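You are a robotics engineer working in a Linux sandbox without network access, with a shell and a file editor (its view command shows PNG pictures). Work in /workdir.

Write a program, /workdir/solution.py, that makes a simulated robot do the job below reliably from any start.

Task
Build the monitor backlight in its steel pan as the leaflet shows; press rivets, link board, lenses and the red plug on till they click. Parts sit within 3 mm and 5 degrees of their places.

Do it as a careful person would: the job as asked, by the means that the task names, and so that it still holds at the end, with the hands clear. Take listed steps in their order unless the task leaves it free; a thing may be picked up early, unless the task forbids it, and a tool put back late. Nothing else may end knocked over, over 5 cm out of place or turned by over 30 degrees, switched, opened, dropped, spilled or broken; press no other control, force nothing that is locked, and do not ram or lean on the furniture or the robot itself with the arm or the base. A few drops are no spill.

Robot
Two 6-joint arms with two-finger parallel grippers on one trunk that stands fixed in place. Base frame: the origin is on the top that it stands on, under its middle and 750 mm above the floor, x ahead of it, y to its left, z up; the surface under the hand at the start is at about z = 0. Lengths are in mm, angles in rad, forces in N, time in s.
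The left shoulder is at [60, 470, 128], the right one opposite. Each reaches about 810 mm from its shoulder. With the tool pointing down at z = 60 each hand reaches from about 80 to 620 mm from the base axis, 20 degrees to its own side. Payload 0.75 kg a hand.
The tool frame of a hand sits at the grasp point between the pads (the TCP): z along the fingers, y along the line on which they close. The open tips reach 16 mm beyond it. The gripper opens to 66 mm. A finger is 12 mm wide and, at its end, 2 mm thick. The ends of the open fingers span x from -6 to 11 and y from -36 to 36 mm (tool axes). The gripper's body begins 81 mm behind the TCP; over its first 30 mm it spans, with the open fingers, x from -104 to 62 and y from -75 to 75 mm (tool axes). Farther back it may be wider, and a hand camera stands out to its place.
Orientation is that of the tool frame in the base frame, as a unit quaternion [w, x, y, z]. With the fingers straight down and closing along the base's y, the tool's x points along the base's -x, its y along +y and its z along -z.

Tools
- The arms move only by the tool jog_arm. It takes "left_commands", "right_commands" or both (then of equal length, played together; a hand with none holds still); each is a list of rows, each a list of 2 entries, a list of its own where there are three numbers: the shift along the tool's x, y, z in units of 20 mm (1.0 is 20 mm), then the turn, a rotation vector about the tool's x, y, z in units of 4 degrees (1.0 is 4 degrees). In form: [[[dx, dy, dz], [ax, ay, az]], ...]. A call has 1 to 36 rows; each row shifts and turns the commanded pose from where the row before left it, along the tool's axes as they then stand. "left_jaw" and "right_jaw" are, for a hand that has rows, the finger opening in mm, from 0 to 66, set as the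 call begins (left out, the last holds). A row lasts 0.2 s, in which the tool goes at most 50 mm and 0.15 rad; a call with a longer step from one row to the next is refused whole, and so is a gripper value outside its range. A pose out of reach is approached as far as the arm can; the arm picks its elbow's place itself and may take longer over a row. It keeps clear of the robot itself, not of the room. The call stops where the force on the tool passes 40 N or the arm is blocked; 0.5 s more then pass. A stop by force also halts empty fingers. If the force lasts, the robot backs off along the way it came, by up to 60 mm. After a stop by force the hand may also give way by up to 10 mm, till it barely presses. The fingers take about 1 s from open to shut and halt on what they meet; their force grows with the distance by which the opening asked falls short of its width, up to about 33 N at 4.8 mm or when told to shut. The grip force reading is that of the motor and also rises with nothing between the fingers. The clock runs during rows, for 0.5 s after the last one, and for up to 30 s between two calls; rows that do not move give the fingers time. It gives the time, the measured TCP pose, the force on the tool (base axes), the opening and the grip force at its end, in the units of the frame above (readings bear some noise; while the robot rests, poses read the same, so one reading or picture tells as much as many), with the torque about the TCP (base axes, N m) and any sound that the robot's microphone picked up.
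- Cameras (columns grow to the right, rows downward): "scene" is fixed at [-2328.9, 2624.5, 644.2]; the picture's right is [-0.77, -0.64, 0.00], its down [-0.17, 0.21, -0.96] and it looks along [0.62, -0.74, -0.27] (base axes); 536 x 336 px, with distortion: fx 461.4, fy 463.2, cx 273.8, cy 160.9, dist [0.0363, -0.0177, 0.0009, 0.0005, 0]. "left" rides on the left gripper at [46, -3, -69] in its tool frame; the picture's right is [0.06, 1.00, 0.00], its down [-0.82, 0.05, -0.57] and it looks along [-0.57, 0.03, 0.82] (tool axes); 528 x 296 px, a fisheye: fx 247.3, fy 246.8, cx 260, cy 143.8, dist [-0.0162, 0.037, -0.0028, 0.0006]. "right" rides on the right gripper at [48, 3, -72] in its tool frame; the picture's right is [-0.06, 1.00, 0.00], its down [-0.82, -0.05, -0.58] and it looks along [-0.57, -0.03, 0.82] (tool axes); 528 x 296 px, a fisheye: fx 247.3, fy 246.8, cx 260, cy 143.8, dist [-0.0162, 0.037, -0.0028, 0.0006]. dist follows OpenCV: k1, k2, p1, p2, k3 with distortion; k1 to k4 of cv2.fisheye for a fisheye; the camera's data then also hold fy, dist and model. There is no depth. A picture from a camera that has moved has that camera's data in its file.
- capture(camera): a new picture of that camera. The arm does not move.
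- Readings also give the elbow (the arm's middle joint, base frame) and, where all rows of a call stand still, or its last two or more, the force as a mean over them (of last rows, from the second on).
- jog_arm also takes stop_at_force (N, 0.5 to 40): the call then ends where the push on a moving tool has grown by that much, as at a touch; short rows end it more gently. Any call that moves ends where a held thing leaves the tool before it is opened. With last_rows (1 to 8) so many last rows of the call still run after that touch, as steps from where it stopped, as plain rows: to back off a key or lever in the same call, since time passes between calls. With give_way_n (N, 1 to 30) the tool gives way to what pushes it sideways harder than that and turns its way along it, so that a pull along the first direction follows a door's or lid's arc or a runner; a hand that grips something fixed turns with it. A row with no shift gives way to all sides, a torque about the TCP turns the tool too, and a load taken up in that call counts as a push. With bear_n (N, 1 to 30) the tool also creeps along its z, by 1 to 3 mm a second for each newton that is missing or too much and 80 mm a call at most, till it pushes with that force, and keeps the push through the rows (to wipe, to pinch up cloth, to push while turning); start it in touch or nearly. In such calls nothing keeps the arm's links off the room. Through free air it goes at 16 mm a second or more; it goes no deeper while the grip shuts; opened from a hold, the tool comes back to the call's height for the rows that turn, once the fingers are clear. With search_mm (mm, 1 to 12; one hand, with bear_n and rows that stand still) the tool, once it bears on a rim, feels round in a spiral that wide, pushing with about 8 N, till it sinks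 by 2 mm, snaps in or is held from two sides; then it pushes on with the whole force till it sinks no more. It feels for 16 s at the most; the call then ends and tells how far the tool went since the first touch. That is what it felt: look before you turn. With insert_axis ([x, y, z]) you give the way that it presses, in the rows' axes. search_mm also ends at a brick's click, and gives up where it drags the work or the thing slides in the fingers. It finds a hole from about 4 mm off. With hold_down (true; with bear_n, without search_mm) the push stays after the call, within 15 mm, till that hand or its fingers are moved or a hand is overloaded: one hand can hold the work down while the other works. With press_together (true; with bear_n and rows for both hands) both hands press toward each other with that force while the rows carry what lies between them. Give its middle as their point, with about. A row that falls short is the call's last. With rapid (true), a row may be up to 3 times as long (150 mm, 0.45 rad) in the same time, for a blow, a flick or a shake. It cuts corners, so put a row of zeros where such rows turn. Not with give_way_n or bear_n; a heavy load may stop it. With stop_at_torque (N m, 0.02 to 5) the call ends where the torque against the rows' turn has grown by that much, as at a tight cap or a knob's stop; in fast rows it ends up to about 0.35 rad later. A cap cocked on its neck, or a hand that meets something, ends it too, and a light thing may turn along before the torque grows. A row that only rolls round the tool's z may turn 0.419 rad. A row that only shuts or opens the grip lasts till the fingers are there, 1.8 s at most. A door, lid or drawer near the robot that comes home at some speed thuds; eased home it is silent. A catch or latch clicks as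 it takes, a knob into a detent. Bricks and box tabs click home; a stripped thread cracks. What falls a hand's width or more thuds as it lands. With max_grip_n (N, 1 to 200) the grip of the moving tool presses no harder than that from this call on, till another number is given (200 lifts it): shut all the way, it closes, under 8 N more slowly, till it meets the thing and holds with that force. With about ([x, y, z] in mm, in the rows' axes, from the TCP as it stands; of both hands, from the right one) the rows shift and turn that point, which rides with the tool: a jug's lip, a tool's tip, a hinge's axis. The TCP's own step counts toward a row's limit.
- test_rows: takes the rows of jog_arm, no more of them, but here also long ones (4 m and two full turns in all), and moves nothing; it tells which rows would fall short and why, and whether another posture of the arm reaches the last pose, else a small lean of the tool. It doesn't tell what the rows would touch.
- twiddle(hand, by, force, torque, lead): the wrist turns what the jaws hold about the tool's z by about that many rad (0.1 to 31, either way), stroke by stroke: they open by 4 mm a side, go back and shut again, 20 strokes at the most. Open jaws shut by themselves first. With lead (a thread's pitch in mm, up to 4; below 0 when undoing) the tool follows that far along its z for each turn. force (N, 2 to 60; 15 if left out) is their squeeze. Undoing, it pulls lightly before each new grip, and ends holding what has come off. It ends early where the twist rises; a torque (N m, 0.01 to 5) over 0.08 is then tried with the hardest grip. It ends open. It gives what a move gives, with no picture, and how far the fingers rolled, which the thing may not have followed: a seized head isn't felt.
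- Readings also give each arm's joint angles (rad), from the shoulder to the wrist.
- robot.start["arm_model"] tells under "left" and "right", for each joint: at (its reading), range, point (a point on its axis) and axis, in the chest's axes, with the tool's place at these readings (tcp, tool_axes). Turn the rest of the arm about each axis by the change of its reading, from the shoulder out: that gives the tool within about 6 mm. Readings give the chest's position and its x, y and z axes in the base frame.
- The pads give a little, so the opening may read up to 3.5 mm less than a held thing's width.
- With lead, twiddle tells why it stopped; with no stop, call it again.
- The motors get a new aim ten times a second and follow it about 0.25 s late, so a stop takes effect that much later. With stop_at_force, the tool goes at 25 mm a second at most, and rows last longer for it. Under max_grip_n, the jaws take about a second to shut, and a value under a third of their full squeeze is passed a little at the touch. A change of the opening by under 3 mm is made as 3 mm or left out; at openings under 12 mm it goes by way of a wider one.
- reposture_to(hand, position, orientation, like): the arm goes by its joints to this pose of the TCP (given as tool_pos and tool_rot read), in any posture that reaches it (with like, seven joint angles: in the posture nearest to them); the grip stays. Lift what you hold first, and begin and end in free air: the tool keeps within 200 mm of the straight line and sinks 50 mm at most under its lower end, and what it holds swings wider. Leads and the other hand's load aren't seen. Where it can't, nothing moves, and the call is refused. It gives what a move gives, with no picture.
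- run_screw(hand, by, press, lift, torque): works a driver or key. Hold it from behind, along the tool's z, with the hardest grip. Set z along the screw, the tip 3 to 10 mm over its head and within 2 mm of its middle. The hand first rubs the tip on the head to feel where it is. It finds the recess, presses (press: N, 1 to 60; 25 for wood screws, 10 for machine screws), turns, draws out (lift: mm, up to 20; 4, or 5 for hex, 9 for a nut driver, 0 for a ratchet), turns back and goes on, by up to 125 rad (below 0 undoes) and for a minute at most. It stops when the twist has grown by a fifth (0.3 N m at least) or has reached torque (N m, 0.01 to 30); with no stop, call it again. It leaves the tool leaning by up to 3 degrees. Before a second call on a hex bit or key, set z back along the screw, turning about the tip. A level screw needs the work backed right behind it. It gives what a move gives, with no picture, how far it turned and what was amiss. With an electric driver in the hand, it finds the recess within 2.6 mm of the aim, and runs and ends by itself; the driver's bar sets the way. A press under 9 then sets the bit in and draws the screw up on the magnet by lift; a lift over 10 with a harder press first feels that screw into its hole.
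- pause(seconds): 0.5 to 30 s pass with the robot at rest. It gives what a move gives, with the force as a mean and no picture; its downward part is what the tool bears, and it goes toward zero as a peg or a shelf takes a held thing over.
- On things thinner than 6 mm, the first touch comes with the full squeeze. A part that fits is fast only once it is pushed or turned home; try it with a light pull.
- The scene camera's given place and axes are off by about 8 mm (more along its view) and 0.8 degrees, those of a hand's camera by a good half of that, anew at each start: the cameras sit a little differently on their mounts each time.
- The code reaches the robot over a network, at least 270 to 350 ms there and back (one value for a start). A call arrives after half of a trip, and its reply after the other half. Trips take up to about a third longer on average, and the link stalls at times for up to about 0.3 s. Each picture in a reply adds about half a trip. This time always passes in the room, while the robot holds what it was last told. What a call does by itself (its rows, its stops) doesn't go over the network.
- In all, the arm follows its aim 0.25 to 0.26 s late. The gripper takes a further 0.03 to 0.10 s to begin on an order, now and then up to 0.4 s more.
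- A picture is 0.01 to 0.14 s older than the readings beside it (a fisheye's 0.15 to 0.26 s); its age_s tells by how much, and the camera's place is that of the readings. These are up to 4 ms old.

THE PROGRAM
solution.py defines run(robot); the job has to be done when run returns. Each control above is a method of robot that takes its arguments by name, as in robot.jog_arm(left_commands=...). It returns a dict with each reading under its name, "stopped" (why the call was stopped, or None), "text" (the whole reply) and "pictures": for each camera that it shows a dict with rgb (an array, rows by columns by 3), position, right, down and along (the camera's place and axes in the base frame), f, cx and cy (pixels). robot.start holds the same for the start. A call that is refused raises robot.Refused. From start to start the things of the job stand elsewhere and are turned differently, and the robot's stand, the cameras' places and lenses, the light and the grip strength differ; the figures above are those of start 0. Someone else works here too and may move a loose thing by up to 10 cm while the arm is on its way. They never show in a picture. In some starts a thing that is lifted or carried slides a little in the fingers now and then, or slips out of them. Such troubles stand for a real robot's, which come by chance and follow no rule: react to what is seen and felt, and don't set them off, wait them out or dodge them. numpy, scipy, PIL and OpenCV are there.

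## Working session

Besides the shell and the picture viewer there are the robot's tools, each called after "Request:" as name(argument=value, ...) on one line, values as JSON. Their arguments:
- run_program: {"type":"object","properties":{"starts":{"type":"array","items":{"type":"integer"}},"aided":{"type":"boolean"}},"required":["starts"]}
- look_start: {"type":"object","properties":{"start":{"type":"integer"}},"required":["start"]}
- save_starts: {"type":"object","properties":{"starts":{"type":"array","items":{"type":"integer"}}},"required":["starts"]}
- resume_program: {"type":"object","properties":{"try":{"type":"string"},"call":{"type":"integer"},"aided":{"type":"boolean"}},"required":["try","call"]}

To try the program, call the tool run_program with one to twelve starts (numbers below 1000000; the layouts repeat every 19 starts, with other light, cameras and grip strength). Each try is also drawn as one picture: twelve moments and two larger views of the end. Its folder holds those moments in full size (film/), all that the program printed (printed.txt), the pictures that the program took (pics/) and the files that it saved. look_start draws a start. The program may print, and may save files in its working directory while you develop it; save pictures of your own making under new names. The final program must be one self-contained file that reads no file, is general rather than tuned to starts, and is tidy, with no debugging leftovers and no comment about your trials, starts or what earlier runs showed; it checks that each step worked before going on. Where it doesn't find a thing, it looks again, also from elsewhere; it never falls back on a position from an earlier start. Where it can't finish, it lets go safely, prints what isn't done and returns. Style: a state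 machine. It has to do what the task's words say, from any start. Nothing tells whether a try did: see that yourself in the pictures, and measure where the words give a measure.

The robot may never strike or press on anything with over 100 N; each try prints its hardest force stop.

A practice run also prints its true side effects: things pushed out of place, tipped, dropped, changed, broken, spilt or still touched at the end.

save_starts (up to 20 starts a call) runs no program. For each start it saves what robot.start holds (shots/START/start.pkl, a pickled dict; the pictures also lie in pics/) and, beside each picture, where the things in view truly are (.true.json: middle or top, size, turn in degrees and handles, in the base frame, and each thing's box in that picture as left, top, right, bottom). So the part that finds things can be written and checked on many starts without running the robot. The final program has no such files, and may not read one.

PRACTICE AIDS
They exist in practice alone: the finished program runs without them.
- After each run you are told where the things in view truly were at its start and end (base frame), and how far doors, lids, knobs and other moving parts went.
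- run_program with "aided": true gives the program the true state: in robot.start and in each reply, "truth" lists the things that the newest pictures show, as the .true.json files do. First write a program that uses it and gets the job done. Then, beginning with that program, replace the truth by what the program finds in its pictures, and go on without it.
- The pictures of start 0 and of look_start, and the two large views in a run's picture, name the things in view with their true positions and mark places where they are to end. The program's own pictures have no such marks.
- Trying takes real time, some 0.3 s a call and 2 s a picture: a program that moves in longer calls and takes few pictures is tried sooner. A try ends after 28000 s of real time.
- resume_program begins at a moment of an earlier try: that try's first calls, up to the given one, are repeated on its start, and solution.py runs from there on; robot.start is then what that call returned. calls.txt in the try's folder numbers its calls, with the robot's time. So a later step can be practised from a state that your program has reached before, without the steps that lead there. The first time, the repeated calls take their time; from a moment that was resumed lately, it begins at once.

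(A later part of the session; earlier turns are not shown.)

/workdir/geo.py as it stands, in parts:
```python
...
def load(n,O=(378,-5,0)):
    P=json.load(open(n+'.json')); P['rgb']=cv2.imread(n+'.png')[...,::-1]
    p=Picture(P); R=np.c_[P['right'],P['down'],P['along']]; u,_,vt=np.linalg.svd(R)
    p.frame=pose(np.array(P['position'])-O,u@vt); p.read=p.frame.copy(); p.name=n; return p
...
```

```bash
cd /workdir && cat base.py && cat src/a_math.py
```

```text
import numpy as np, cv2, pickle, time, os, sys
from scipy.spatial.transform import Rotation as Rot
def qmat(q): return Rot.from_quat([q[1],q[2],q[3],q[0]]).as_matrix()
def rv(v): return Rot.from_rotvec(v).as_matrix()
def logr(R): return Rot.from_matrix(R).as_rotvec()
DOWN=np.diag([-1.,1,-1])
def down(yaw=0,pitch=0,roll=0):
    return rv([0,0,np.radians(yaw)])@DOWN@rv([0,np.radians(pitch),0])@rv([np.radians(roll),0,0])
class Arms:
    def __init__(s,robot):
        s.r=robot; s.last=robot.start; s.log=[]
        s.cmd={h:s.pose(h) for h in ('left','right')}
    def pose(s,h): return np.array(s.last[h+'_tool_pos'],float),qmat(s.last[h+'_tool_rot'])
    def rows(s,h,p,R,step=40,ang=0.13,n=None):
        p0,R0=s.cmd[h]; w=logr(R0.T@R)
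        n=n or max(1,int(np.ceil(max(np.linalg.norm(p-p0)/step,np.linalg.norm(w)/ang))))
        out=[]; Rc=R0
        for i in range(n):
            out.append([list(map(float,Rc.T@(p-p0)/n/20)),list(map(float,np.degrees(w/n)/4))]); Rc=Rc@rv(w/n)
        return out
    def go(s,h,p,R,jaw=None,rest=0,step=40,**k):
        p=np.array(p,float)
        rows=s.rows(h,p,R,step)+[[[0,0,0],[0,0,0]]]*rest
        a={h+'_commands':rows}
        if jaw is not None: a[h+'_jaw']=jaw
        s.last=s.r.jog_arm(**a,**k); s.cmd[h]=(p,R)
        s.log.append(('jog',h,p,R,s.last))
        mp,mR=s.pose(h)
        print(h,'cmd',p.round(1),'err',(mp-p).round(1),np.degrees(logr(mR@R.T)).round(2),'F',s.last[h+'_wrist_force'],'q',s.last[h+'_joint angles'],s.last['stopped'],list(s.last.get('pictures',{})),s.last['clock'])
        return s.last
    def cap(s,c):
        r=s.r.capture(camera=c); s.log.append(('cap',c,None,None,r)); return r
    def save(s,n='log.pkl'): pickle.dump(s.log,open(n,'wb'))
SH={'left':np.array([60.,470,128]),'right':np.array([60.,-470,128])}
SG={'left':-1.,'right':1.}
def Rx(a): c,s=np.cos(a),np.sin(a); return np.array([[1,0,0],[0,c,-s],[0,s,c]])
def Ry(a): c,s=np.cos(a),np.sin(a); return np.array([[c,0,s],[0,1,0],[-s,0,c]])
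def Rz(a): c,s=np.cos(a),np.sin(a); return np.array([[c,-s,0],[s,c,0],[0,0,1]])
TOOL=Ry(np.pi/2)
def fk(h,q):
    g=SG[h]
    R=Rz(g*q[0])@Ry(q[1]); p=SH[h]+R@[59.55,0,300]
    R=R@Ry(q[2]-np.pi/2); p=p+R@[300,0,0]
    R=R@Rx(g*q[3])@Ry(q[4])@Rx(g*q[5])
    return p+R@[199.7,0,0],R@TOOL
def q6(r,h): q=r[h+'_joint angles']; return np.array([q[0],q[1],q[3],q[4],q[5],q[6]])
L1=np.hypot(59.55,300); A1=np.arctan2(59.55,300)
QLO=np.array([-3.05,-1.81,0.035,-3.05,-1.83,-3.05]); QHI=np.array([3.05,1.22,3.10,3.05,2.199,3.05])
def ik(h,p,R):
    g=SG[h]; W=np.array(p)-R[:,2]*199.7-SH[h]
    yaw=np.arctan2(W[1],W[0]); r=np.hypot(W[0],W[1]); d=np.linalg.norm(W)
    if d>L1+300-1: return None
    a=np.arccos((L1**2+d*d-300**2)/(2*L1*d)); b=np.arccos((L1**2+300**2-d*d)/(2*L1*300))
    q2=np.arctan2(r,W[2])-a-A1; q3=np.pi-b+A1
    M=(Rz(yaw)@Ry(q2+q3-np.pi/2)).T@R@TOOL.T
    q5=np.arccos(np.clip(M[0,0],-1,1)); q4=np.arctan2(M[1,0],-M[2,0]); q6_=np.arctan2(M[0,1],M[0,2])
    return np.array([g*yaw,q2,q3,g*q4,q5,g*q6_])
def jac(h,q):
    p,R=fk(h,q); J=np.zeros((6,6))
    for i in range(6):
        d=np.zeros(6); d[i]=1e-5; p2,R2=fk(h,q+d); J[:3,i]=(p2-p)/1e-5; J[3:,i]=logr(R2@R.T)/1e-5
    return J
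def reach(h,p,R):
    q=ik(h,p,R); return q is not None and q[2]>0.42 and np.all(q>QLO+0.03) and np.all(q<QHI-0.03) and q[4]>0.15
class Cam:
    def __init__(s,P):
        s.f=np.array([P['f'],P['fy']]); s.c=np.array([P['cx'],P['cy']]); s.k=np.array(P['dist'],float)
    def proj(s,X):
        X=np.asarray(X,float); r=np.hypot(X[...,0],X[...,1])+1e-12; t=np.arctan2(r,X[...,2]); t2=t*t; k=s.k
        td=t*(1+t2*(k[0]+t2*(k[1]+t2*(k[2]+t2*k[3]))))
        return X[...,:2]*(td/r)[...,None]*s.f+s.c
    def ray(s,uv):
        m=(np.asarray(uv,float)-s.c)/s.f; td=np.hypot(m[...,0],m[...,1])+1e-12; t=td.copy(); k=s.k
        for _ in range(6):
            t2=t*t; t=t-(t*(1+t2*(k[0]+t2*(k[1]+t2*(k[2]+t2*k[3]))))-td)/(1+t2*(3*k[0]+t2*(5*k[1]+t2*(7*k[2]+t2*9*k[3]))))
        return np.concatenate([m*(np.sin(t)/td)[...,None],np.cos(t)[...,None]],-1)
def campose(P):
    R=np.c_[P['right'],P['down'],P['along']]; u,_,vt=np.linalg.svd(R); return np.array(P['position'],float),u@vt
import cv2
import numpy as np
from scipy.sparse import coo_matrix
from scipy.sparse.csgraph import connected_components
from scipy.spatial import ConvexHull
from scipy.spatial.transform import Rotation

# ---------------------------------------------------------------- rigid motions

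DEG = np.pi / 180
EX, EY, EZ = np.eye(3)


def unit(v):
    v = np.asarray(v, float)
    return v / (np.linalg.norm(v, axis=-1, keepdims=True) + 1e-12)


def norm(v):
    return float(np.linalg.norm(v))


def rot(vector):
    return cv2.Rodrigues(np.array(vector, float))[0]


def rotvec(matrix):
    return Rotation.from_matrix(matrix[:3, :3]).as_rotvec()


def pose(position=(0, 0, 0), rotation=None):
    out = np.eye(4)
    out[:3, 3] = position
    if rotation is not None:
        out[:3, :3] = rotation
    return out


def inv(frame):
    return pose(-frame[:3, :3].T @ frame[:3, 3], frame[:3, :3].T)


def apply(frame, points):
    return np.asarray(points, float) @ frame[:3, :3].T + frame[:3, 3]


def exp6(twist):
    return pose(twist[:3], rot(twist[3:]))


def log6(frame):
    return np.r_[frame[:3, 3], rotvec(frame)]


def shifted(frame, offset):
    return pose(frame[:3, 3] + offset, frame[:3, :3])


def wrap(angle, period=2 * np.pi):
    return (angle + period / 2) % period - period / 2
```

```bash
cd /workdir && cat src/b_vision.py
```

```text
from a_math import *
# ---------------------------------------------------------------- seeing: solids, rays, edges

# Typical colour of a lit surface (red, green, blue) and how much its brightness may vary.
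PAINTS = {
    "any": (130, 120, 110, 0.9), "table": (180, 172, 168, 0.25), "board": (62, 61, 67, 0.2),
    "steel": (150, 154, 160, 0.3), "cream": (228, 215, 198, 0.2), "white": (238, 226, 214, 0.15),
    "brass": (190, 150, 75, 0.4), "yellow": (235, 190, 90, 0.2), "hole": (35, 33, 33, 0.7),
    "pink": (215, 148, 155, 0.25), "green": (52, 112, 50, 0.3), "red": (195, 52, 42, 0.25),
    "lens": (155, 168, 176, 0.25), "black": (30, 29, 28, 0.35), "finger": (32, 30, 27, 0.35),
    "line": (190, 188, 188, 0.3),
}
PAINT_NAMES = list(PAINTS)
TO_YUV = np.array([[0.33, 0.42, 0.25], [0.6, -0.6, 0.0], [0.3, 0.3, -0.6]])
PAINT_YUV = np.array([TO_YUV @ p[:3] for p in PAINTS.values()])
PAINT_SPREAD = np.array([p[3] for p in PAINTS.values()])


class Solid:
    """A convex body. Faces that meet at a shallow angle count as one smooth surface."""

    def __init__(self, points, paint, tracked=True):
        self.points, self.paint = np.array(points, float), PAINT_NAMES.index(paint)
        hull = ConvexHull(self.points)
        key = np.round(hull.equations * [300, 300, 300, 20] + 0.137).astype(int)
        _, first, plane_of = np.unique(key, axis=0, return_index=True, return_inverse=True)
        self.planes, plane_of = hull.equations[first], plane_of.ravel()
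        self.edges = np.array([[*np.delete(tri, k), plane_of[i], plane_of[j]]
                               for i, tri in enumerate(hull.simplices)
                               for k, j in enumerate(hull.neighbors[i])
                               if i < j and plane_of[i] != plane_of[j]])
        a, b = self.edges[:, 2], self.edges[:, 3]
        self.sharp = np.sum(self.planes[a, :3] * self.planes[b, :3], 1) < 0.8
        links = coo_matrix((np.ones((~self.sharp).sum()), (a[~self.sharp], b[~self.sharp])),
                           shape=(len(first),) * 2)
        self.surface = connected_components(links, directed=False)[1]
        self.centre = (self.points.min(0) + self.points.max(0)) / 2
        self.radius = np.linalg.norm(self.points - self.centre, axis=1).max()
        self.tracked = tracked


def box(xs, ys, zs, paint, tracked=True):
    return Solid([(x, y, z) for x in xs for y in ys for z in zs], paint, tracked)


def lathe(x, y, outline, paint, tracked=True, sides=20):
    """An upright body of revolution; outline lists (radius, height)."""
    turn = (np.arange(sides) + 0.5) * 2 * np.pi / sides
    grow = 1 + (np.pi / sides) ** 2 / 3
    return Solid([(x + grow * r * np.cos(t), y + grow * r * np.sin(t), z) for r, z in outline for t in turn],
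                 paint, tracked)


def peg(x, y, radius, low, high, paint, tracked=True):
    return lathe(x, y, [(radius, low), (radius, high)], paint, tracked)


class Picture:
    """A fisheye picture; frame is the camera's pose in the frame that things are given in."""

    def __init__(self, data):
        self.focal = np.array([data["f"], data.get("fy", data["f"])], float)
        self.centre = np.array([data["cx"], data["cy"]], float)
        self.dist = np.array(data["dist"], float)[:4]
        self.rgb = np.array(data["rgb"], np.float32)
        self.size = np.array(self.rgb.shape[1::-1])
        self.yuv = self.rgb @ TO_YUV.T.astype(np.float32)
        self.frame = np.eye(4)
        self.own = []           # (solids, pose in the camera) of the fingers and what they hold
        self.blur = 1.0
        self.gain = 1.0

    def bend(self, angle):
        t, k = angle * angle, self.dist
        return angle * (1 + t * (k[0] + t * (k[1] + t * (k[2] + t * k[3]))))

    def project(self, points):
        local = apply(inv(self.frame), points)
        off = np.hypot(local[..., 0], local[..., 1]) + 1e-9
        angle = np.minimum(np.arctan2(off, local[..., 2]), 1.6)
        return local[..., :2] * (self.bend(angle) / off)[..., None] * self.focal + self.centre

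    def rays(self, pixels):
        flat = (np.asarray(pixels, float) - self.centre) / self.focal
        off = np.hypot(flat[..., 0], flat[..., 1]) + 1e-9
        table = np.linspace(0, 1.6, 400)
        angle = np.interp(off, self.bend(table), table)
        local = np.concatenate([flat * (np.sin(angle) / off)[..., None], np.cos(angle)[..., None]], -1)
        return local @ self.frame[:3, :3].T

    def on_level(self, pixels, height):
        """Where these pixels' rays meet a level plane."""
        rays, eye = self.rays(pixels), self.frame[:3, 3]
        return eye + rays * ((height - eye[2]) / np.minimum(rays[..., 2], -1e-3))[..., None]

    def inside(self, pixels, margin=2.0):
        return (np.all((pixels > margin) & (pixels < self.size - 1 - margin), -1)
                & (np.linalg.norm(pixels - self.centre, axis=-1) < 1.08 * self.focal[0] - margin))

    def sample(self, pixels, image=None):
        pixels = np.asarray(pixels, np.float32)
        return cv2.remap(self.yuv if image is None else image, pixels[..., 0], pixels[..., 1],
                         cv2.INTER_LINEAR, borderMode=cv2.BORDER_REPLICATE)

    def riders(self):
        return [(solids, self.frame @ place) for solids, place in self.own]


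def cast(eye, rays, things):
    """For each ray the nearest surface: 1/distance, a number for the surface, its paint, its normal's z."""
    rays = np.ascontiguousarray(rays, np.float32)
    near = np.zeros(len(rays), np.float32)
    label, paint, up = np.zeros(len(rays), int), np.zeros(len(rays), int), np.ones(len(rays))
    for number, (solids, place) in enumerate(things):
        origin = apply(inv(place), eye)
        local = (place[:3, :3].T.astype(np.float32) @ rays.T)
        for count, solid in enumerate(solids):
            to = solid.centre - origin
            reach = to @ to - solid.radius ** 2
            some = (np.flatnonzero(to.astype(np.float32) @ local > np.sqrt(reach)) if reach > 0
                    else np.arange(len(rays)))
            height = solid.planes[:, :3] @ origin + solid.planes[:, 3]
            front = height > 0
            if not len(some) or not front.any():
                continue
            slopes = (-solid.planes[:, :3] / np.where(np.abs(height) < 1e-6, -1e-6, height)[:, None])
            part = local[:, some]
            entries = slopes[front].astype(np.float32) @ part
            entry = entries.min(0)
            hit = (entry > near[some]) & (entry >= (slopes[~front].astype(np.float32) @ part).max(0))
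            plane = np.flatnonzero(front)[entries[:, hit].argmin(0)]
            some = some[hit]
            near[some], paint[some] = entry[hit], solid.paint
            label[some] = (number + 1) * 100000 + count * 100 + solid.surface[plane] % 100
            up[some] = solid.planes[plane, :3] @ place[2, :3]
    return near, label, paint, up


def edge_points(picture, things, spacing):
    """Points along the sharp edges and outlines of the things, with the edges' directions."""
    eye, found = picture.frame[:3, 3], []
    for number, (solids, place) in enumerate(things):
        origin = apply(inv(place), eye)
        for count, solid in enumerate(solids):
            if solid.tracked:
                front = solid.planes[:, :3] @ origin + solid.planes[:, 3] > 0
                a, b = front[solid.edges[:, 2]], front[solid.edges[:, 3]]
                ends = solid.edges[(a != b) | (a & solid.sharp), :2]
                found.append(np.c_[apply(place, solid.points[ends]).reshape(-1, 6), ends,
                                   np.full((len(ends), 2), (number, count))])
    found = np.vstack(found)
    start, step = found[:, :3], found[:, 3:6] - found[:, :3]
    length = np.linalg.norm(step, axis=1)
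    foot = np.clip(np.sum((eye - start) * step, 1) / length ** 2, 0, 1)
    share = length * picture.focal[0] / np.linalg.norm(start + foot[:, None] * step - eye, axis=1) / spacing
    share = np.minimum(share, 70)
    total = np.r_[0, np.cumsum(share)]
    marks = np.arange(0.5, total[-1])
    edge = np.searchsorted(total, marks) - 1
    along = (marks - total[edge]) / share[edge]
    return start[edge] + along[:, None] * step[edge], unit(step[edge]), np.c_[found[edge, 6:], along]


class Profiles:
    """Short lines across the expected edges, each with how well the picture fits at every shift."""
    HALF, FINE, RUNS = 4, 3, 6

    def __init__(self, picture, moving, fixed, reach, spacing, most, coarse=1):
        eye, things = picture.frame[:3, 3], list(moving) + list(fixed) + picture.riders()
        points, directions, source = edge_points(picture, moving, spacing)
        pixels = picture.project(points)
        tangent = picture.project(points + 0.2 * directions) - pixels
        distance = np.linalg.norm(points - eye, axis=1)
        keep = np.flatnonzero(picture.inside(pixels, self.HALF * coarse)
                              & (np.linalg.norm(tangent, axis=1) * distance > 0.04 * picture.focal[0]))
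        near = cast(eye, unit(points[keep] - eye), things)[0]
        keep = keep[near * (distance[keep] - 0.6) < 1]
        keep = keep[np.linspace(0, len(keep) - 1, min(most, len(keep))).astype(int)]
        self.picture, self.points, self.pixels, self.source = picture, points[keep], pixels[keep], source[keep]
        tangent = unit(tangent[keep])
        self.normals = tangent[:, ::-1] * [1, -1]
        self.shifts = np.arange(-2 * reach, 2 * reach + 1) * 0.5 * coarse
        self.cost = np.zeros((0, len(self.shifts)))
        if len(keep):
            self.compare(things, tangent, reach, coarse)

    def compare(self, things, tangent, reach, coarse):
        picture, count, half = self.picture, len(self.points), self.HALF
        fine = (np.arange(-(half + 2) * self.FINE, (half + 2) * self.FINE) + 0.5) / self.FINE
        lines = self.pixels[:, None] + coarse * fine[:, None] * self.normals[:, None]
        _, label, paint, up = (v.reshape(count, -1) for v in
                               cast(picture.frame[:3, 3], picture.rays(lines).reshape(-1, 3), things))
        run = np.c_[np.zeros(count, int), np.cumsum(label[:, 1:] != label[:, :-1], 1)]
        member = np.minimum(run, self.RUNS - 1)[..., None] == np.arange(self.RUNS)
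        blur = picture.blur if coarse == 1 else np.hypot(picture.blur / coarse, 0.6)
        kernel = np.exp(-0.5 * ((np.arange(-half, half + 1)[:, None] - fine) / blur) ** 2)
        mix = (kernel / kernel.sum(1, keepdims=True)) @ member
        rows, first = np.arange(count)[:, None], member.argmax(1)
        paint, side = paint[rows, first], np.clip(1 - up[rows, first], 0, 1) * (paint[rows, first] > 0)
        colour = PAINT_YUV[paint] * (picture.gain * (1 - 0.4 * side))[..., None]
        spread = PAINT_SPREAD[paint] + 0.25 * side
        image = picture.yuv if coarse == 1 else cv2.GaussianBlur(picture.yuv, (0, 0), 0.6 * coarse)
        steps = np.arange(-2 * (half + reach), 2 * (half + reach) + 1) * 0.5 * coarse
        lines = self.pixels[:, None] + steps[:, None] * self.normals[:, None]
        seen = sum(picture.sample(lines + k * coarse * tangent[:, None], image) for k in (-1, 0, 1)) / 3
        window = np.arange(len(self.shifts)) + 2 * np.arange(2 * half + 1)[:, None]
        level = np.maximum(seen[:, window[:, 2 * reach], 0].mean(1), 20)
        slope = np.linspace(-1, 1, 2 * half + 1)
        misfit = 0
        for channel in range(3):
            mean = (mix @ colour[..., channel, None])
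            own = spread * np.abs(colour[..., channel]) + (4 + 0.07 * colour[..., 0] if channel else 3)
            tint = (mix @ colour[..., 0, None]) * (0.1 if channel else 0)
            noise = (1.2 + 0.012 * level)[:, None, None] ** 2
            cover = ((mix * own[:, None] ** 2) @ mix.transpose(0, 2, 1) + 0.1 * mean * mean.transpose(0, 2, 1)
                     + tint * tint.transpose(0, 2, 1) + noise * (np.eye(len(slope)) + np.outer(slope, slope)))
            miss = seen[:, window, channel] - mean
            misfit = misfit + np.sum(miss * np.linalg.solve(cover, miss), 1)
        self.misfit = misfit
        self.cost = 5.0 * np.log1p(misfit / 12)
        self.cost -= self.cost.min(1, keepdims=True)

    def measure(self, expected, leeway):
        """Each line's edge position near the expected one, and how much it is to be trusted."""
        shifts, rows = self.shifts, np.arange(len(self.cost))
        pull = self.cost + 0.5 * ((shifts - expected[:, None]) / leeway) ** 2
        best = np.clip(pull.argmin(1), 1, len(shifts) - 2)
        for _ in range(2):
            best = np.clip(best + np.stack([self.cost[rows, best + k] for k in (-1, 0, 1)]).argmin(0) - 1,
                           1, len(shifts) - 2)
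        a, b, c = (self.misfit[rows, best + k] for k in (-1, 0, 1))
        step, bend = shifts[1] - shifts[0], np.maximum(a - 2 * b + c, 1e-6)
        found = shifts[best] + step * np.clip(0.5 * (a - c) / bend, -1, 1)
        variance = step ** 2 * ((12 + b) / (5 * bend) + 0.2)
        weight = 1 / variance / (1 + (found - expected) ** 2 / (leeway ** 2 + variance)) ** 2
        return found, weight * (b <= np.minimum(a, c)) / (1 + 0.3 * self.cost[rows, best] + (b / 120) ** 2)


class Fit:
    """Moves things rigidly till their edges lie on those in the pictures.

    The motion is a twist in the frame pivot; sigma says how far each part of it may be expected to go.
    Results: motion (to be applied from the left), spread (of the twist) and support (0 to 1).
    """

    def __init__(self, pictures, moving, fixed, pivot, sigma, stages, spacing=3.0, most=500):
        twist, prior = np.zeros(6), np.diag(1 / np.array(sigma, float) ** 2)
        self.support, self.count, information = 0.0, 0, prior
        for coarse, reach in stages:
            motion = pivot @ exp6(twist) @ inv(pivot)
            placed = [(solids, motion @ place) for solids, place in moving]
            self.lines = [Profiles(p, placed, fixed, reach, spacing * coarse, most, coarse) for p in pictures]
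            self.lines = [lines for lines in self.lines if len(lines.points)]
            if not self.lines:
                break
            slopes = [self.slopes(lines, pivot, twist) for lines in self.lines]
            joined, change = np.vstack(slopes), np.zeros(6)
            for leeway in np.geomspace(0.6 * reach, 0.45, 3 + reach) * coarse:
                found, weight = np.hstack([lines.measure(s @ change, leeway) for lines, s in zip(self.lines, slopes)])
                weight = weight / (1 + len(weight) / 100)
                information = joined.T @ (joined * weight[:, None]) + prior
                change = np.linalg.solve(information, joined.T @ (weight * found) - prior @ twist)
            twist = twist + change
            self.found, self.weight, self.miss = found, weight, found - joined @ change
            self.count = len(found)
            self.support = float(np.mean((np.abs(self.miss) < 0.8 * coarse)
                                         & (weight * (1 + len(weight) / 100) * coarse ** 2 > 0.8)))
        self.twist, self.motion = twist, pivot @ exp6(twist) @ inv(pivot)
        self.cover = np.linalg.inv(information)
        self.spread = np.sqrt(np.diag(self.cover))

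    @staticmethod
    def slopes(lines, pivot, twist):
        local = apply(inv(pivot @ exp6(twist)), lines.points)
        steps = np.array([0.05] * 3 + [5e-4] * 3)
        return np.stack([np.sum((lines.picture.project(apply(pivot @ exp6(twist + d), local)) - lines.pixels)
                                * lines.normals, 1) for d in np.diag(steps)], 1) / steps
```

```bash
cd /workdir && cat geo.py; cat solution.py | tail -40
```

```text
import sys; sys.path.insert(0,'/workdir/src')
from b_vision import *
import json,pickle,glob,time
np.set_printoptions(suppress=True,linewidth=190,precision=2)
G0=dict(bz=7,pw=68,pl=115,wall=2,rim=19,floor=10,rx=34,rw=6,ry0=-85,ry1=99,rz=13,by=-91,br=6,bh=2.2,piny=69,pinr=1.8,pinz=19,sy=92,sr=4,sz=19,s2r=2,s2z=25,
 ly0=-90,ly1=-50,lw=6,j0=68.5,j1=80.5,jl=92,k0=115.5,k1=127.5,kl=52,jz=15,gx0=56,gx1=68,gy0=58,gy1=80,gz=26,
 hx=-20,hy0=-250,hy1=-210,hw=9,hz=16,hh=2.5,qx=125,qy=0,qw=8.5,ql=12,qz=15,qhw=2.5,qhl=6.5,
 bx=160,bl=320,li=6,lwid=1,
 sx=55,sw=4,sl=14,szz=15,bar0=185,bar1=250,
 t0=15,t1=17,bw=9,bll=100,bladey=92,bladew=3,bladet=0.8,bladez=23,hy=69,hr=2.3,h2y=-91,h2r=2.3,l0=45,l1=-10,l2=-65,lr=4,lz=20,ys=2)
def bar(g):
    g=type('G',(),g)
    S=[box((-g.bw,g.bw),(-g.bll,g.bll),(g.t0-15,g.t1-15),'white'),
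       box((-g.bladew,g.bladew),(g.bladey-g.bladet,g.bladey+g.bladet),(g.t1-15,g.bladez-15),'brass'),
       peg(0,g.hy,g.hr,g.t1-15.1,g.t1-14.98,'hole'),peg(0,g.h2y,g.h2r,g.t1-15.1,g.t1-14.98,'hole')]
    for y in (g.l0,g.l1,g.l2):
        S+=[peg(0,y,g.lr,g.t1-15,g.lz-15,'white'),box((-g.ys,g.ys),(y-g.ys,y+g.ys),(g.lz-15.1,g.lz-14.98),'yellow')]
    return S
def kit(gg):
    g=type('G',(),gg)
    S=[box((-600,600),(-700,700),(-5,0),'table',False),box((-g.bx,g.bx),(-g.bl,g.bl),(0,g.bz),'board')]
    S+=[box((-g.pw+1,g.pw-1),(-g.pl+1,g.pl-1),(g.bz,g.floor),'steel',False)]
    for s in (-1,1):
        S+=[box((s*(g.pw-g.wall),s*g.pw),(-g.pl,g.pl),(g.floor,g.rim),'steel'),box((-g.pw,g.pw),(s*(g.pl-g.wall),s*g.pl),(g.floor,g.rim),'steel'),
            box((s*(g.pw-g.wall),s*g.pw),(-g.pl,g.pl),(g.bz,g.floor),'steel',False),box((-g.pw,g.pw),(s*(g.pl-g.wall),s*g.pl),(g.bz,g.floor),'steel',False),
            box((s*g.j0,s*g.j1),(-g.jl,g.jl),(g.bz,g.jz),'cream'),box((-g.kl,g.kl),(s*g.k0,s*g.k1),(g.bz,g.jz),'cream'),
            box((s*g.rx-g.rw,s*g.rx+g.rw),(g.ry0,g.ry1),(g.floor,g.rz),'steel'),peg(s*g.rx,g.by,g.br,g.floor,g.rz,'steel'),
            peg(s*g.rx,g.by,g.bh,g.rz-.1,g.rz+.02,'hole'),peg(s*g.rx,g.piny,g.pinr,g.rz,g.pinz,'steel'),
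            box((s*(g.bx-g.li-g.lwid),s*(g.bx-g.li)),(-g.bl+12,g.bl-12),(g.bz-.1,g.bz+.02),'line'),box((-g.bx+12,g.bx-12),(s*(g.bl-g.li-g.lwid),s*(g.bl-g.li)),(g.bz-.1,g.bz+.02),'line')]
        for y in (g.bar0,g.bar1): S.append(box((s*g.sx-g.sw,s*g.sx+g.sw),(y-g.sl,y+g.sl),(g.bz,g.szz),'pink'))
    S+=[peg(0,g.sy,g.sr,g.floor,g.sz,'cream'),peg(0,g.sy,g.s2r,g.sz,g.s2z,'cream'),box((-g.lw,g.lw),(g.ly0,g.ly1),(g.floor-.1,g.floor+.02),'white'),
        box((g.gx0,g.gx1),(g.gy0,g.gy1),(g.floor,g.gz),'black')]
    for y in (g.hy0,g.hy1): S+=[box((g.hx-g.hw,g.hx+g.hw),(y-g.hw,y+g.hw),(g.bz,g.hz),'pink'),box((g.hx-g.hh,g.hx+g.hh),(y-g.hh,y+g.hh),(g.hz-.1,g.hz+.02),'hole')]
    S+=[box((g.qx-g.qw,g.qx+g.qw),(g.qy-g.ql,g.qy+g.ql),(g.bz,g.qz),'pink'),box((g.qx-g.qhw,g.qx+g.qhw),(g.qy-g.qhl,g.qy+g.qhl),(g.qz-.1,g.qz+.02),'hole')]
    return S
def scene(g):
    b=bar(g); return [(kit(g),np.eye(4))]+[(b,pose((0,y,15),rot([0,0,np.pi/2]))) for y in (g['bar0'],g['bar1'])]
def load(n,O=(378,-5,0)):
    P=json.load(open(n+'.json')); P['rgb']=cv2.imread(n+'.png')[...,::-1]
    p=Picture(P); R=np.c_[P['right'],P['down'],P['along']]; u,_,vt=np.linalg.svd(R)
    p.frame=pose(np.array(P['position'])-O,u@vt); p.read=p.frame.copy(); p.name=n; return p
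def draw(p,things,scale=2,gain=1.0,spacing=1.5):
    im=np.clip(cv2.resize(p.rgb[...,::-1],None,fx=scale,fy=scale,interpolation=cv2.INTER_CUBIC)*gain,0,255).astype(np.uint8)
    pts,_,_=edge_points(p,things,spacing); eye=p.frame[:3,3]
    near=cast(eye,unit(pts-eye),list(things)+p.riders())[0]; pts=pts[near*(np.linalg.norm(pts-eye,axis=1)-.6)<1]
    for u,v in (p.project(pts)+.5)*scale-.5:
        if 0<=u<im.shape[1]-1 and 0<=v<im.shape[0]-1: im[int(round(v)),int(round(u))]=(0,255,0)
    return im
def grid(ims,cols,out):
    ims=list(ims)
    while len(ims)%cols: ims.append(ims[0]*0)
    cv2.imwrite(out,np.vstack([np.hstack(ims[i:i+cols]) for i in range(0,len(ims),cols)]))
def locate(p,things,stages=((4,5),(2,4),(1,3),(1,2)),sigma=(15,15,15,.07,.07,.07)):
    f=Fit([p],things,[],p.frame@pose((0,0,80)),sigma,stages,spacing=4,most=700); p.frame=inv(f.motion)@p.frame; return f
def mount(h):
    s=1 if h=='left' else -1
    al=unit([-0.5742,0.0345*s,0.818]); r=np.array([0.0602*s,0.998,0]); r=unit(r-al*(r@al)); return np.c_[r,np.cross(al,r),al]
F0=dict(xt=5,zt=0,y0=0,t0=1,xa=13.3,xb=-18.6,yi=3.5,yo=16)
def fingers(g,w):
    g=type('G',(),g); S=[]
    for s in (-1,1):
        def P(pts): return [(x,s*(y+w/2),z) for x,y,z in pts]
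        mid=[(x,y,-40) for x in (g.xa,g.xb) for y in (g.yi,g.yo)]
        S.append(Solid(P([(x,y,z) for x,z in ((g.xt,g.zt),(-g.xt,-g.zt)) for y in (g.y0,g.y0+g.t0)]+mid),'finger'))
        S.append(Solid(P(mid+[(x,y,z) for x,z in ((19,-56),(-31,-71)) for y in (5,24)]),'finger',False))
        S.append(Solid(P([(x,y,z) for x,z in ((18,-51),(25,-55),(28,-62),(25,-70),(16,-100),(-30,-100),(-31,-71)) for y in (5,27)]),'finger',False))
        S.append(Solid(P([(x,y,z) for x in (16,-28) for y in (7,42) for z in (-72,-110)]),'finger',False))
    return S
def bundle(pics,group,build,g,names,sigma,rounds=4,reach=2,verbose=True,pivot=None,gs=2.0):
    """pics[i].frame is adjusted (per group), g too."""
    ng=max(group)+1; n=len(names); g=dict(g); acc=np.zeros(n+6*ng)
    for it in range(rounds):
        cache={}
        def B(gg,key,i):
            k=(key,getattr(pics[i],'key',0))
            if k not in cache: cache[k]=build(gg,pics[i])
            return cache[k]
        Ls=[];Js=[]
        for i,p in enumerate(pics):
            th=B(g,None,i); L=Profiles(p,th,getattr(p,'fixed',[]),reach,3,900); J=np.zeros((len(L.points),n+6*ng))
            piv=p.frame@pose((0,0,80)); J[:,n+6*group[i]:n+6*group[i]+6]=Fit.slopes(L,piv,np.zeros(6))
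            src=L.source; keys=src[:,2]*1000+src[:,3]
            for j,nm in enumerate(names):
                t2=B({**g,nm:g[nm]+0.004},nm,i); pts=L.points.copy()
                for kk in np.unique(keys):
                    m=keys==kk; so,pl=t2[int(kk//1000)]; so=so[int(kk%1000)]
                    pts[m]=apply(pl,so.points[src[m,0].astype(int)]*(1-src[m,4:5])+so.points[src[m,1].astype(int)]*src[m,4:5])
                J[:,j]=np.sum((p.project(pts)-L.pixels)*L.normals,1)/0.004
            Ls.append(L);Js.append(J)
        J=np.vstack(Js); x=np.zeros(J.shape[1]); pr=np.r_[np.full(n,1/gs**2),np.tile(1/np.array(sigma)**2,ng)]
        for lee in np.geomspace(0.6*reach,0.4,5):
            f,w=np.hstack([L.measure(j@x,lee) for L,j in zip(Ls,Js)]); w=w/5
            H=J.T@(J*w[:,None])+np.diag(pr); x=np.linalg.solve(H,J.T@(w*f)-pr*np.r_[np.zeros(n),acc[n:]])
        acc+=x
        for j,nm in enumerate(names): g[nm]=g[nm]+x[j]
        for i,p in enumerate(pics):
            piv=p.frame@pose((0,0,80)); p.frame=piv@inv(exp6(x[n+6*group[i]:][:6]))@inv(piv)@p.frame
        r=f-J@x
        if verbose: print('rms',round(np.sqrt(np.sum(w*r*r)/w.sum()),3),'wsum',round(w.sum()),'misfit',np.median(np.hstack([L.misfit.min(1) for L in Ls])).round(2))
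    sd=np.sqrt(np.diag(np.linalg.inv(H)))
    if verbose: print(' '.join(f'{nm}={g[nm]:.2f}({sd[j]:.2f})' for j,nm in enumerate(names)))
    return g
        m=(np.asarray(uv,float)-s.c)/s.f; td=np.hypot(m[...,0],m[...,1])+1e-12; t=td.copy(); k=s.k
        for _ in range(6):
            t2=t*t; t=t-(t*(1+t2*(k[0]+t2*(k[1]+t2*(k[2]+t2*k[3]))))-td)/(1+t2*(3*k[0]+t2*(5*k[1]+t2*(7*k[2]+t2*9*k[3]))))
        return np.concatenate([m*(np.sin(t)/td)[...,None],np.cos(t)[...,None]],-1)
def campose(P):
    R=np.c_[P['right'],P['down'],P['along']]; u,_,vt=np.linalg.svd(R); return np.array(P['position'],float),u@vt
def run(robot):
    A=Arms(robot); t0=time.time()
    O=np.array([t['centre'] for t in robot.start['truth'] if 'pan' in t['name']][0]); O[2]=0
    def go(h,p,R,**k):
        if not reach(h,p,R): return False
        A.go(h,p,R,**k); return True
    go('right',[289,-300,200],down(0)); go('left',[289,300,200],down(0))
    for h,s in (('left',1),('right',-1)):
        go(h,[330,s*400,250],down(0,-45))
        for j in (66,45,25,12,0):
            go(h,[330,s*400,250],down(0,-45),jaw=j,rest=7); A.cap(h)
        go(h,[289,s*300,200],down(0),jaw=66)
    go('right',[330,-150,200],down(0),jaw=30)
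    go('left',[330,60,250],down(-90,-55))
    go('right',[330,-50,200],down(0)); A.cap('left')
    go('right',[330,-50,200],down(90)); A.cap('left')
    go('right',[330,-50,200],down(45)); A.cap('left')
    go('right',[330,-50,200],down(0),jaw=0,rest=6); A.cap('left')
    go('right',[289,-300,200],down(0),jaw=66); go('left',[289,300,200],down(0))
    rng=np.random.default_rng(int(O[0]+O[1]))
    for h,s in (('left',1),('right',-1)):
        n=0
        while n<26:
            p=O+[rng.uniform(-80,80),s*rng.uniform(-30,190),rng.uniform(85,130)]
            R=down(-s*45+rng.uniform(-120,120),rng.uniform(-40,40) if n%2 else 0)
            q=ik(h,p,R)
            if q is None or abs(q[5])>2.6 or abs(q[3])>1.3: continue
            d=R@[-.57,0,.82]; hit=p+d*(p[2]/max(-d[2],.5))-O
            if abs(hit[0])>110 or abs(hit[1])>200: continue
            if not all(reach(h,A.cmd[h][0]*(1-t)+p*t,A.cmd[h][1]@rv(t*logr(A.cmd[h][1].T@R))) for t in np.linspace(.1,1,10)): continue
            if np.linalg.norm(logr(A.cmd[h][1].T@R))>2.2: continue
            if go(h,p,R,rest=2): A.cap(h); n+=1
        go(h,[289,s*300,200],down(-s*45))
    A.save()
```

```bash
cd /workdir && cat t3.py t4.py t1.py mont.py crop.py; ls runs runs/005_start0 v; ls runs/005_start0/pics | head -100 | tr '\n' ' '
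```

```text
from geo import *
p=load('runs/005_start0/pics/006_left')
def mount(h):
    s=1 if h=='left' else -1
    al=unit([-0.5742,0.0345*s,0.818]); r=np.array([0.0602*s,0.998,0]); r=unit(r-al*(r@al)); return np.c_[r,np.cross(al,r),al]
p.frame=pose((0,0,0),mount('left'))
k=1.724
pts={'A':[(306,167),(566,179),(1296,167),(1396,172)],'B':[(311,197),(558,210),(1297,200),(1393,205)],
'holeapex':[(281,224),(584,238),(1284,222),(1408,235)],'holefar':[(201,471),(645,492),(1215,491),(1447,505)],
'notch':[(160,255),(695,280),(1195,262),(1468,275)],'holenotch':[(168,319),(686,344),(1203,334),(1468,350)],
'lumpout':[(40,236),(820,272),(1050,240),(1625,268)],'lumpbase':[(0,345),(858,375),(1000,360),(1672,390)],'screw':[(95,411),(749,441),(1141,443),(1518,462)]}
for n,v in pts.items():
    uv=(np.array(v,float)-[[0,0],[0,0],[910,0],[910,0]]+.5)/k-.5; r=p.rays(uv)
    A=[];b=[]
    for ri,s,w in zip(r,(-1,1,-1,1),(33,33,12.5,12.5)):
        P=np.eye(3)-np.outer(ri,ri); M=np.array([[1,0,0,0],[0,s,0,1],[0,0,1,0.]]); A.append(P@M); b.append(-P@[0,s*w,0])
    x,res,_,_=np.linalg.lstsq(np.vstack(A),np.hstack(b),rcond=None); print(n,x,res)
exec(open('/workdir/base.py').read())
for run in ('005_start12','005_start0'):
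  L=pickle.load(open(f'/workdir/runs/{run}/log.pkl','rb'))
  for i,(k,h,p,R,r) in enumerate(L):
    ex=[x for x in r if not x.startswith(('left_','right_','chest','left joints','right joints')) and x not in('stopped','text','clock','pictures','taken','truth')]
    if ex or r['stopped']: print(run,i,h,p,r['stopped'],[(x,r[x]) for x in ex])
  print([(r['left_grip_width'],r['left_gripper_force']) for k,h,p,R,r in L[:14] if k=='jog'])
from geo import *
pics=[];group=[]
for gi,(run,h) in enumerate([('005_start0','left'),('005_start0','right'),('005_start12','left'),('005_start12','right')]):
    fs=sorted(glob.glob(f'runs/{run}/pics/*{h}.png'))[1:5]; ps=[]
    for f,w in zip(fs,(66,45,25,12.1)):
        p=load(f[:-4]); p.key=w; p.frame=pose((48,0,-88),mount(h)); ps.append(p)
    p=ps[0]; best=None
    for d in (-10,0,10):
        p.frame=pose((48,0,-88),mount(h))@pose((0,0,d))
        f=locate(p,[(fingers(F0,66),np.eye(4))],sigma=(6,6,6,.003,.003,.003))
        if best is None or f.support>best[0]: best=(f.support,p.frame)
    print(best[0],best[1][:3,3])
    for p in ps: p.frame=best[1]; pics.append(p); group.append(gi)
g=bundle(pics,group,lambda g,p:[(fingers(g,p.key),np.eye(4))],F0,list(F0),(5,5,5,.008,.008,.008),6,3)
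for p in pics[::4]: print(p.frame[:3,3],rotvec(mount(p.name.split('_')[-1]).T@p.frame[:3,:3])/DEG)
pickle.dump((g,[p.frame for p in pics[::4]]),open('fing.pkl','wb'))
grid([draw(p,[([Solid(s.points,'finger') for s in fingers(g,p.key)],np.eye(4))],1.7,1.5) for p in (pics[0],pics[3],pics[6],pics[8])],2,'v/a.png')
exec(open('/workdir/base.py').read())
import json
from scipy.optimize import least_squares
np.set_printoptions(suppress=True,linewidth=170,precision=2)
def load(n):
    P=json.load(open(n+'.json')); P['img']=cv2.imread(n+'.png'); return P
O=np.array([378,-5,0.])
P=load('runs/003_start0/pics/017_left'); C=Cam(P); p,R=campose(P); p=p-O
uv=(np.array([(1327,1185),(1606,1190),(1575,1566),(1364,1589)])-[1003,1124]+.5)/1.9-.5
X=np.array([[-68,115,19],[68,115,19],[68,-115,19],[-68,-115,19.]])
s=least_squares(lambda x:(C.proj((X-p-x[:3])@(rv(x[3:])@R))-uv).ravel(),np.zeros(6)); print(s.x[:3],np.degrees(s.x[3:]),s.fun)
p=p+s.x[:3];R=rv(s.x[3:])@R
S=5
xs=np.arange(100,-100,-1/S); ys=np.arange(145,-145,-1/S)
out=[]
for z in (12,):
    G=np.stack(np.broadcast_arrays(xs[:,None],ys[None],z+0.),-1); m=C.proj((G-p)@R).astype(np.float32)
    im=cv2.remap(P['img'],m[...,0],m[...,1],cv2.INTER_CUBIC)
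    for x in range(-100,101,20):
        for y in range(-140,141,20): cv2.circle(im,(int((145-y)*S),int((100-x)*S)),2,(0,0,255) if x and y else (0,255,0),-1)
    out.append(im)
cv2.imwrite('v/a.png',np.vstack(out))
import sys, cv2, numpy as np
def mont(files, out, cols=2, scale=2):
    ims=[cv2.imread(f) for f in files]
    ims=[cv2.resize(i,None,fx=scale,fy=scale,interpolation=cv2.INTER_CUBIC) for i in ims]
    h=max(i.shape[0] for i in ims); w=max(i.shape[1] for i in ims)
    rows=(len(ims)+cols-1)//cols
    M=np.zeros((rows*h,cols*w,3),np.uint8)
    for k,i in enumerate(ims):
        r,c=divmod(k,cols); M[r*h:r*h+i.shape[0],c*w:c*w+i.shape[1]]=i
        cv2.putText(M,files[k].split('/')[-1][:-4],(c*w+4,r*h+14),0,0.45,(0,255,255),1)
    cv2.imwrite(out,M)
if __name__=='__main__':
    mont(sys.argv[4:],sys.argv[1],int(sys.argv[2]),float(sys.argv[3]))
import cv2,numpy as np
def crops(items,out,cols=4,half=40,scale=6,gain=1.0):
    ims=[]
    for f,(u,v) in items:
        im=cv2.imread(f) if isinstance(f,str) else f
        im=cv2.copyMakeBorder(im,half,half,half,half,0)[int(v):int(v)+2*half,int(u):int(u)+2*half]
        ims.append(np.clip(cv2.resize(im,None,fx=scale,fy=scale,interpolation=cv2.INTER_CUBIC)*float(gain),0,255).astype(np.uint8))
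    while len(ims)%cols: ims.append(ims[0]*0)
    cv2.imwrite(out,np.vstack([np.hstack(ims[i:i+cols]) for i in range(0,len(ims),cols)]))
runs:
002_start0
003_start0
004_start0
005_start0
005_start12

runs/005_start0:
calls.txt
film
film.png
log.pkl
pics
printed.txt
solution.py

v:
a.png
b.png
000_left.json 000_left.png 000_right.json 000_right.png 000_scene.json 000_scene.png 006_left.json 006_left.png 009_left.json 009_left.png 011_left.json 011_left.png 014_left.json 014_left.png 016_left.json 016_left.png 021_right.json 021_right.png 024_right.json 024_right.png 026_right.json 026_right.png 029_right.json 029_right.png 031_right.json 031_right.png 038_left.json 038_left.png 041_left.json 041_left.png 043_left.json 043_left.png 046_left.json 046_left.png 051_left.json 051_left.png 054_left.json 054_left.png 056_left.json 056_left.png 059_left.json 059_left.png 061_left.json 061_left.png 064_left.json 064_left.png 066_left.json 066_left.png 069_left.json 069_left.png 071_left.json 071_left.png 074_left.json 074_left.png 076_left.json 076_left.png 079_left.json 079_left.png 081_left.json 081_left.png 084_left.json 084_left.png 086_left.json 086_left.png 088_left.json 088_left.png 091_left.json 091_left.png 093_left.json 093_left.png 096_left.json 096_left.png 098_left.json 098_left.png 100_left.json 100_left.png 103_left.json 103_left.png 105_left.json 105_left.png 107_left.json 107_left.png 110_left.json 110_left.png 112_left.json 112_left.png 116_right.json 116_right.png 118_right.json 118_right.png 120_right.json 120_right.png 123_right.json 123_right.png 125_right.json 125_right.png 127_right.json 127_right.png 130_right.json 130_right.png 
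```

View /workdir/start0/pics/000_left.png

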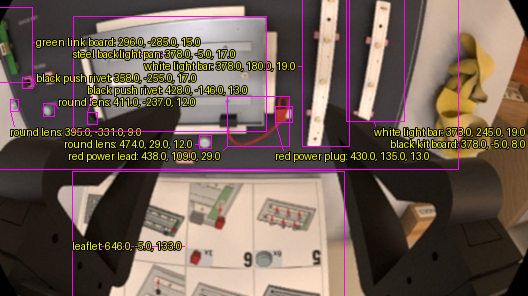

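```bash
cd /workdir && python3 -c "
import json
t=json.load(open('shots/0/pics/000_left.true.json'))
print(type(t)); 
for x in (t if isinstance(t,list) else t.get('things',t))[:30]: print({k:v for k,v in x.items() if k!='box'})
"; python3 mont.py v/a.png 2 1.7 runs/005_start0/pics/0{54,59,64,71}_left.png runs/005_start0/pics/1{18,27}_right.png
```

```text
<class 'dict'>
{'name': 'white light bar', 'centre': [378.0, 180.0, 19.0], 'size': [200.0, 18.0, 8.0], 'yaw': 0.0, 'tilt': 0, 'foot_top_z': [15.0, 23.0]}
{'name': 'white light bar', 'centre': [378.0, 245.0, 19.0], 'size': [200.0, 18.0, 8.0], 'yaw': 0.0, 'tilt': 0, 'foot_top_z': [15.0, 23.0]}
{'name': 'round lens', 'centre': [474.0, 29.0, 12.0], 'size': [17.0, 17.0, 10.0], 'yaw': 139.0, 'tilt': 0, 'foot_top_z': [7.0, 17.0]}
{'name': 'round lens', 'centre': [411.0, -237.0, 12.0], 'size': [17.0, 17.0, 10.0], 'yaw': 120.0, 'tilt': 0, 'foot_top_z': [7.0, 17.0]}
{'name': 'round lens', 'centre': [395.0, -331.0, 9.0], 'size': [17.0, 17.0, 10.0], 'yaw': 1.0, 'tilt': 38, 'foot_top_z': [0.0, 18.0]}
{'name': 'black push rivet', 'centre': [428.0, -146.0, 13.0], 'size': [12.0, 12.0, 16.0], 'yaw': -64.0, 'tilt': 91, 'foot_top_z': [6.0, 20.0]}
{'name': 'round lens', 'centre': [518.0, -159.0, 12.0], 'size': [17.0, 17.0, 10.0], 'yaw': 158.0, 'tilt': 0, 'foot_top_z': [7.0, 17.0]}
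{'name': 'round lens', 'centre': [481.0, -331.0, 9.0], 'size': [17.0, 17.0, 10.0], 'yaw': 111.0, 'tilt': 36, 'foot_top_z': [-1.0, 19.0]}
{'name': 'round lens', 'centre': [544.0, -315.0, 9.0], 'size': [17.0, 17.0, 10.0], 'yaw': 24.0, 'tilt': 39, 'foot_top_z': [-2.0, 20.0]}
{'name': 'black push rivet', 'centre': [358.0, -255.0, 17.0], 'size': [12.0, 12.0, 16.0], 'yaw': -90.0, 'tilt': 0, 'foot_top_z': [9.0, 25.0]}
{'name': 'green link board', 'centre': [296.0, -285.0, 15.0], 'size': [16.0, 88.0, 17.0], 'yaw': 90.0, 'tilt': 0, 'foot_top_z': [7.0, 24.0]}
{'name': 'red power plug', 'centre': [430.0, 135.0, 13.0], 'size': [12.0, 18.0, 20.0], 'yaw': -62.0, 'tilt': 90, 'foot_top_z': [7.0, 19.0]}
{'name': 'red power lead', 'centre': [438.0, 109.0, 29.0], 'corners': [[404.0, 136.0, 25.0], [443.0, 65.0, 23.0], [467.0, 78.0, 29.0], [415.0, 136.0, 36.0]], 'top_z': 37.0}
{'name': 'steel backlight pan', 'centre': [378.0, -5.0, 17.0], 'size': [230.0, 136.0, 19.0], 'yaw': -90.0, 'tilt': 0, 'foot_top_z': [7.0, 26.0]}
{'name': 'black kit board', 'centre': [378.0, -5.0, 8.0], 'size': [640.0, 320.0, 16.0], 'yaw': -90.0, 'tilt': 0, 'foot_top_z': [0.0, 16.0]}
{'name': 'leaflet', 'centre': [646.0, -5.0, 133.0], 'size': [420.0, 193.0, 265.0], 'yaw': -90.0, 'tilt': 0, 'foot_top_z': [0.0, 265.0]}
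```

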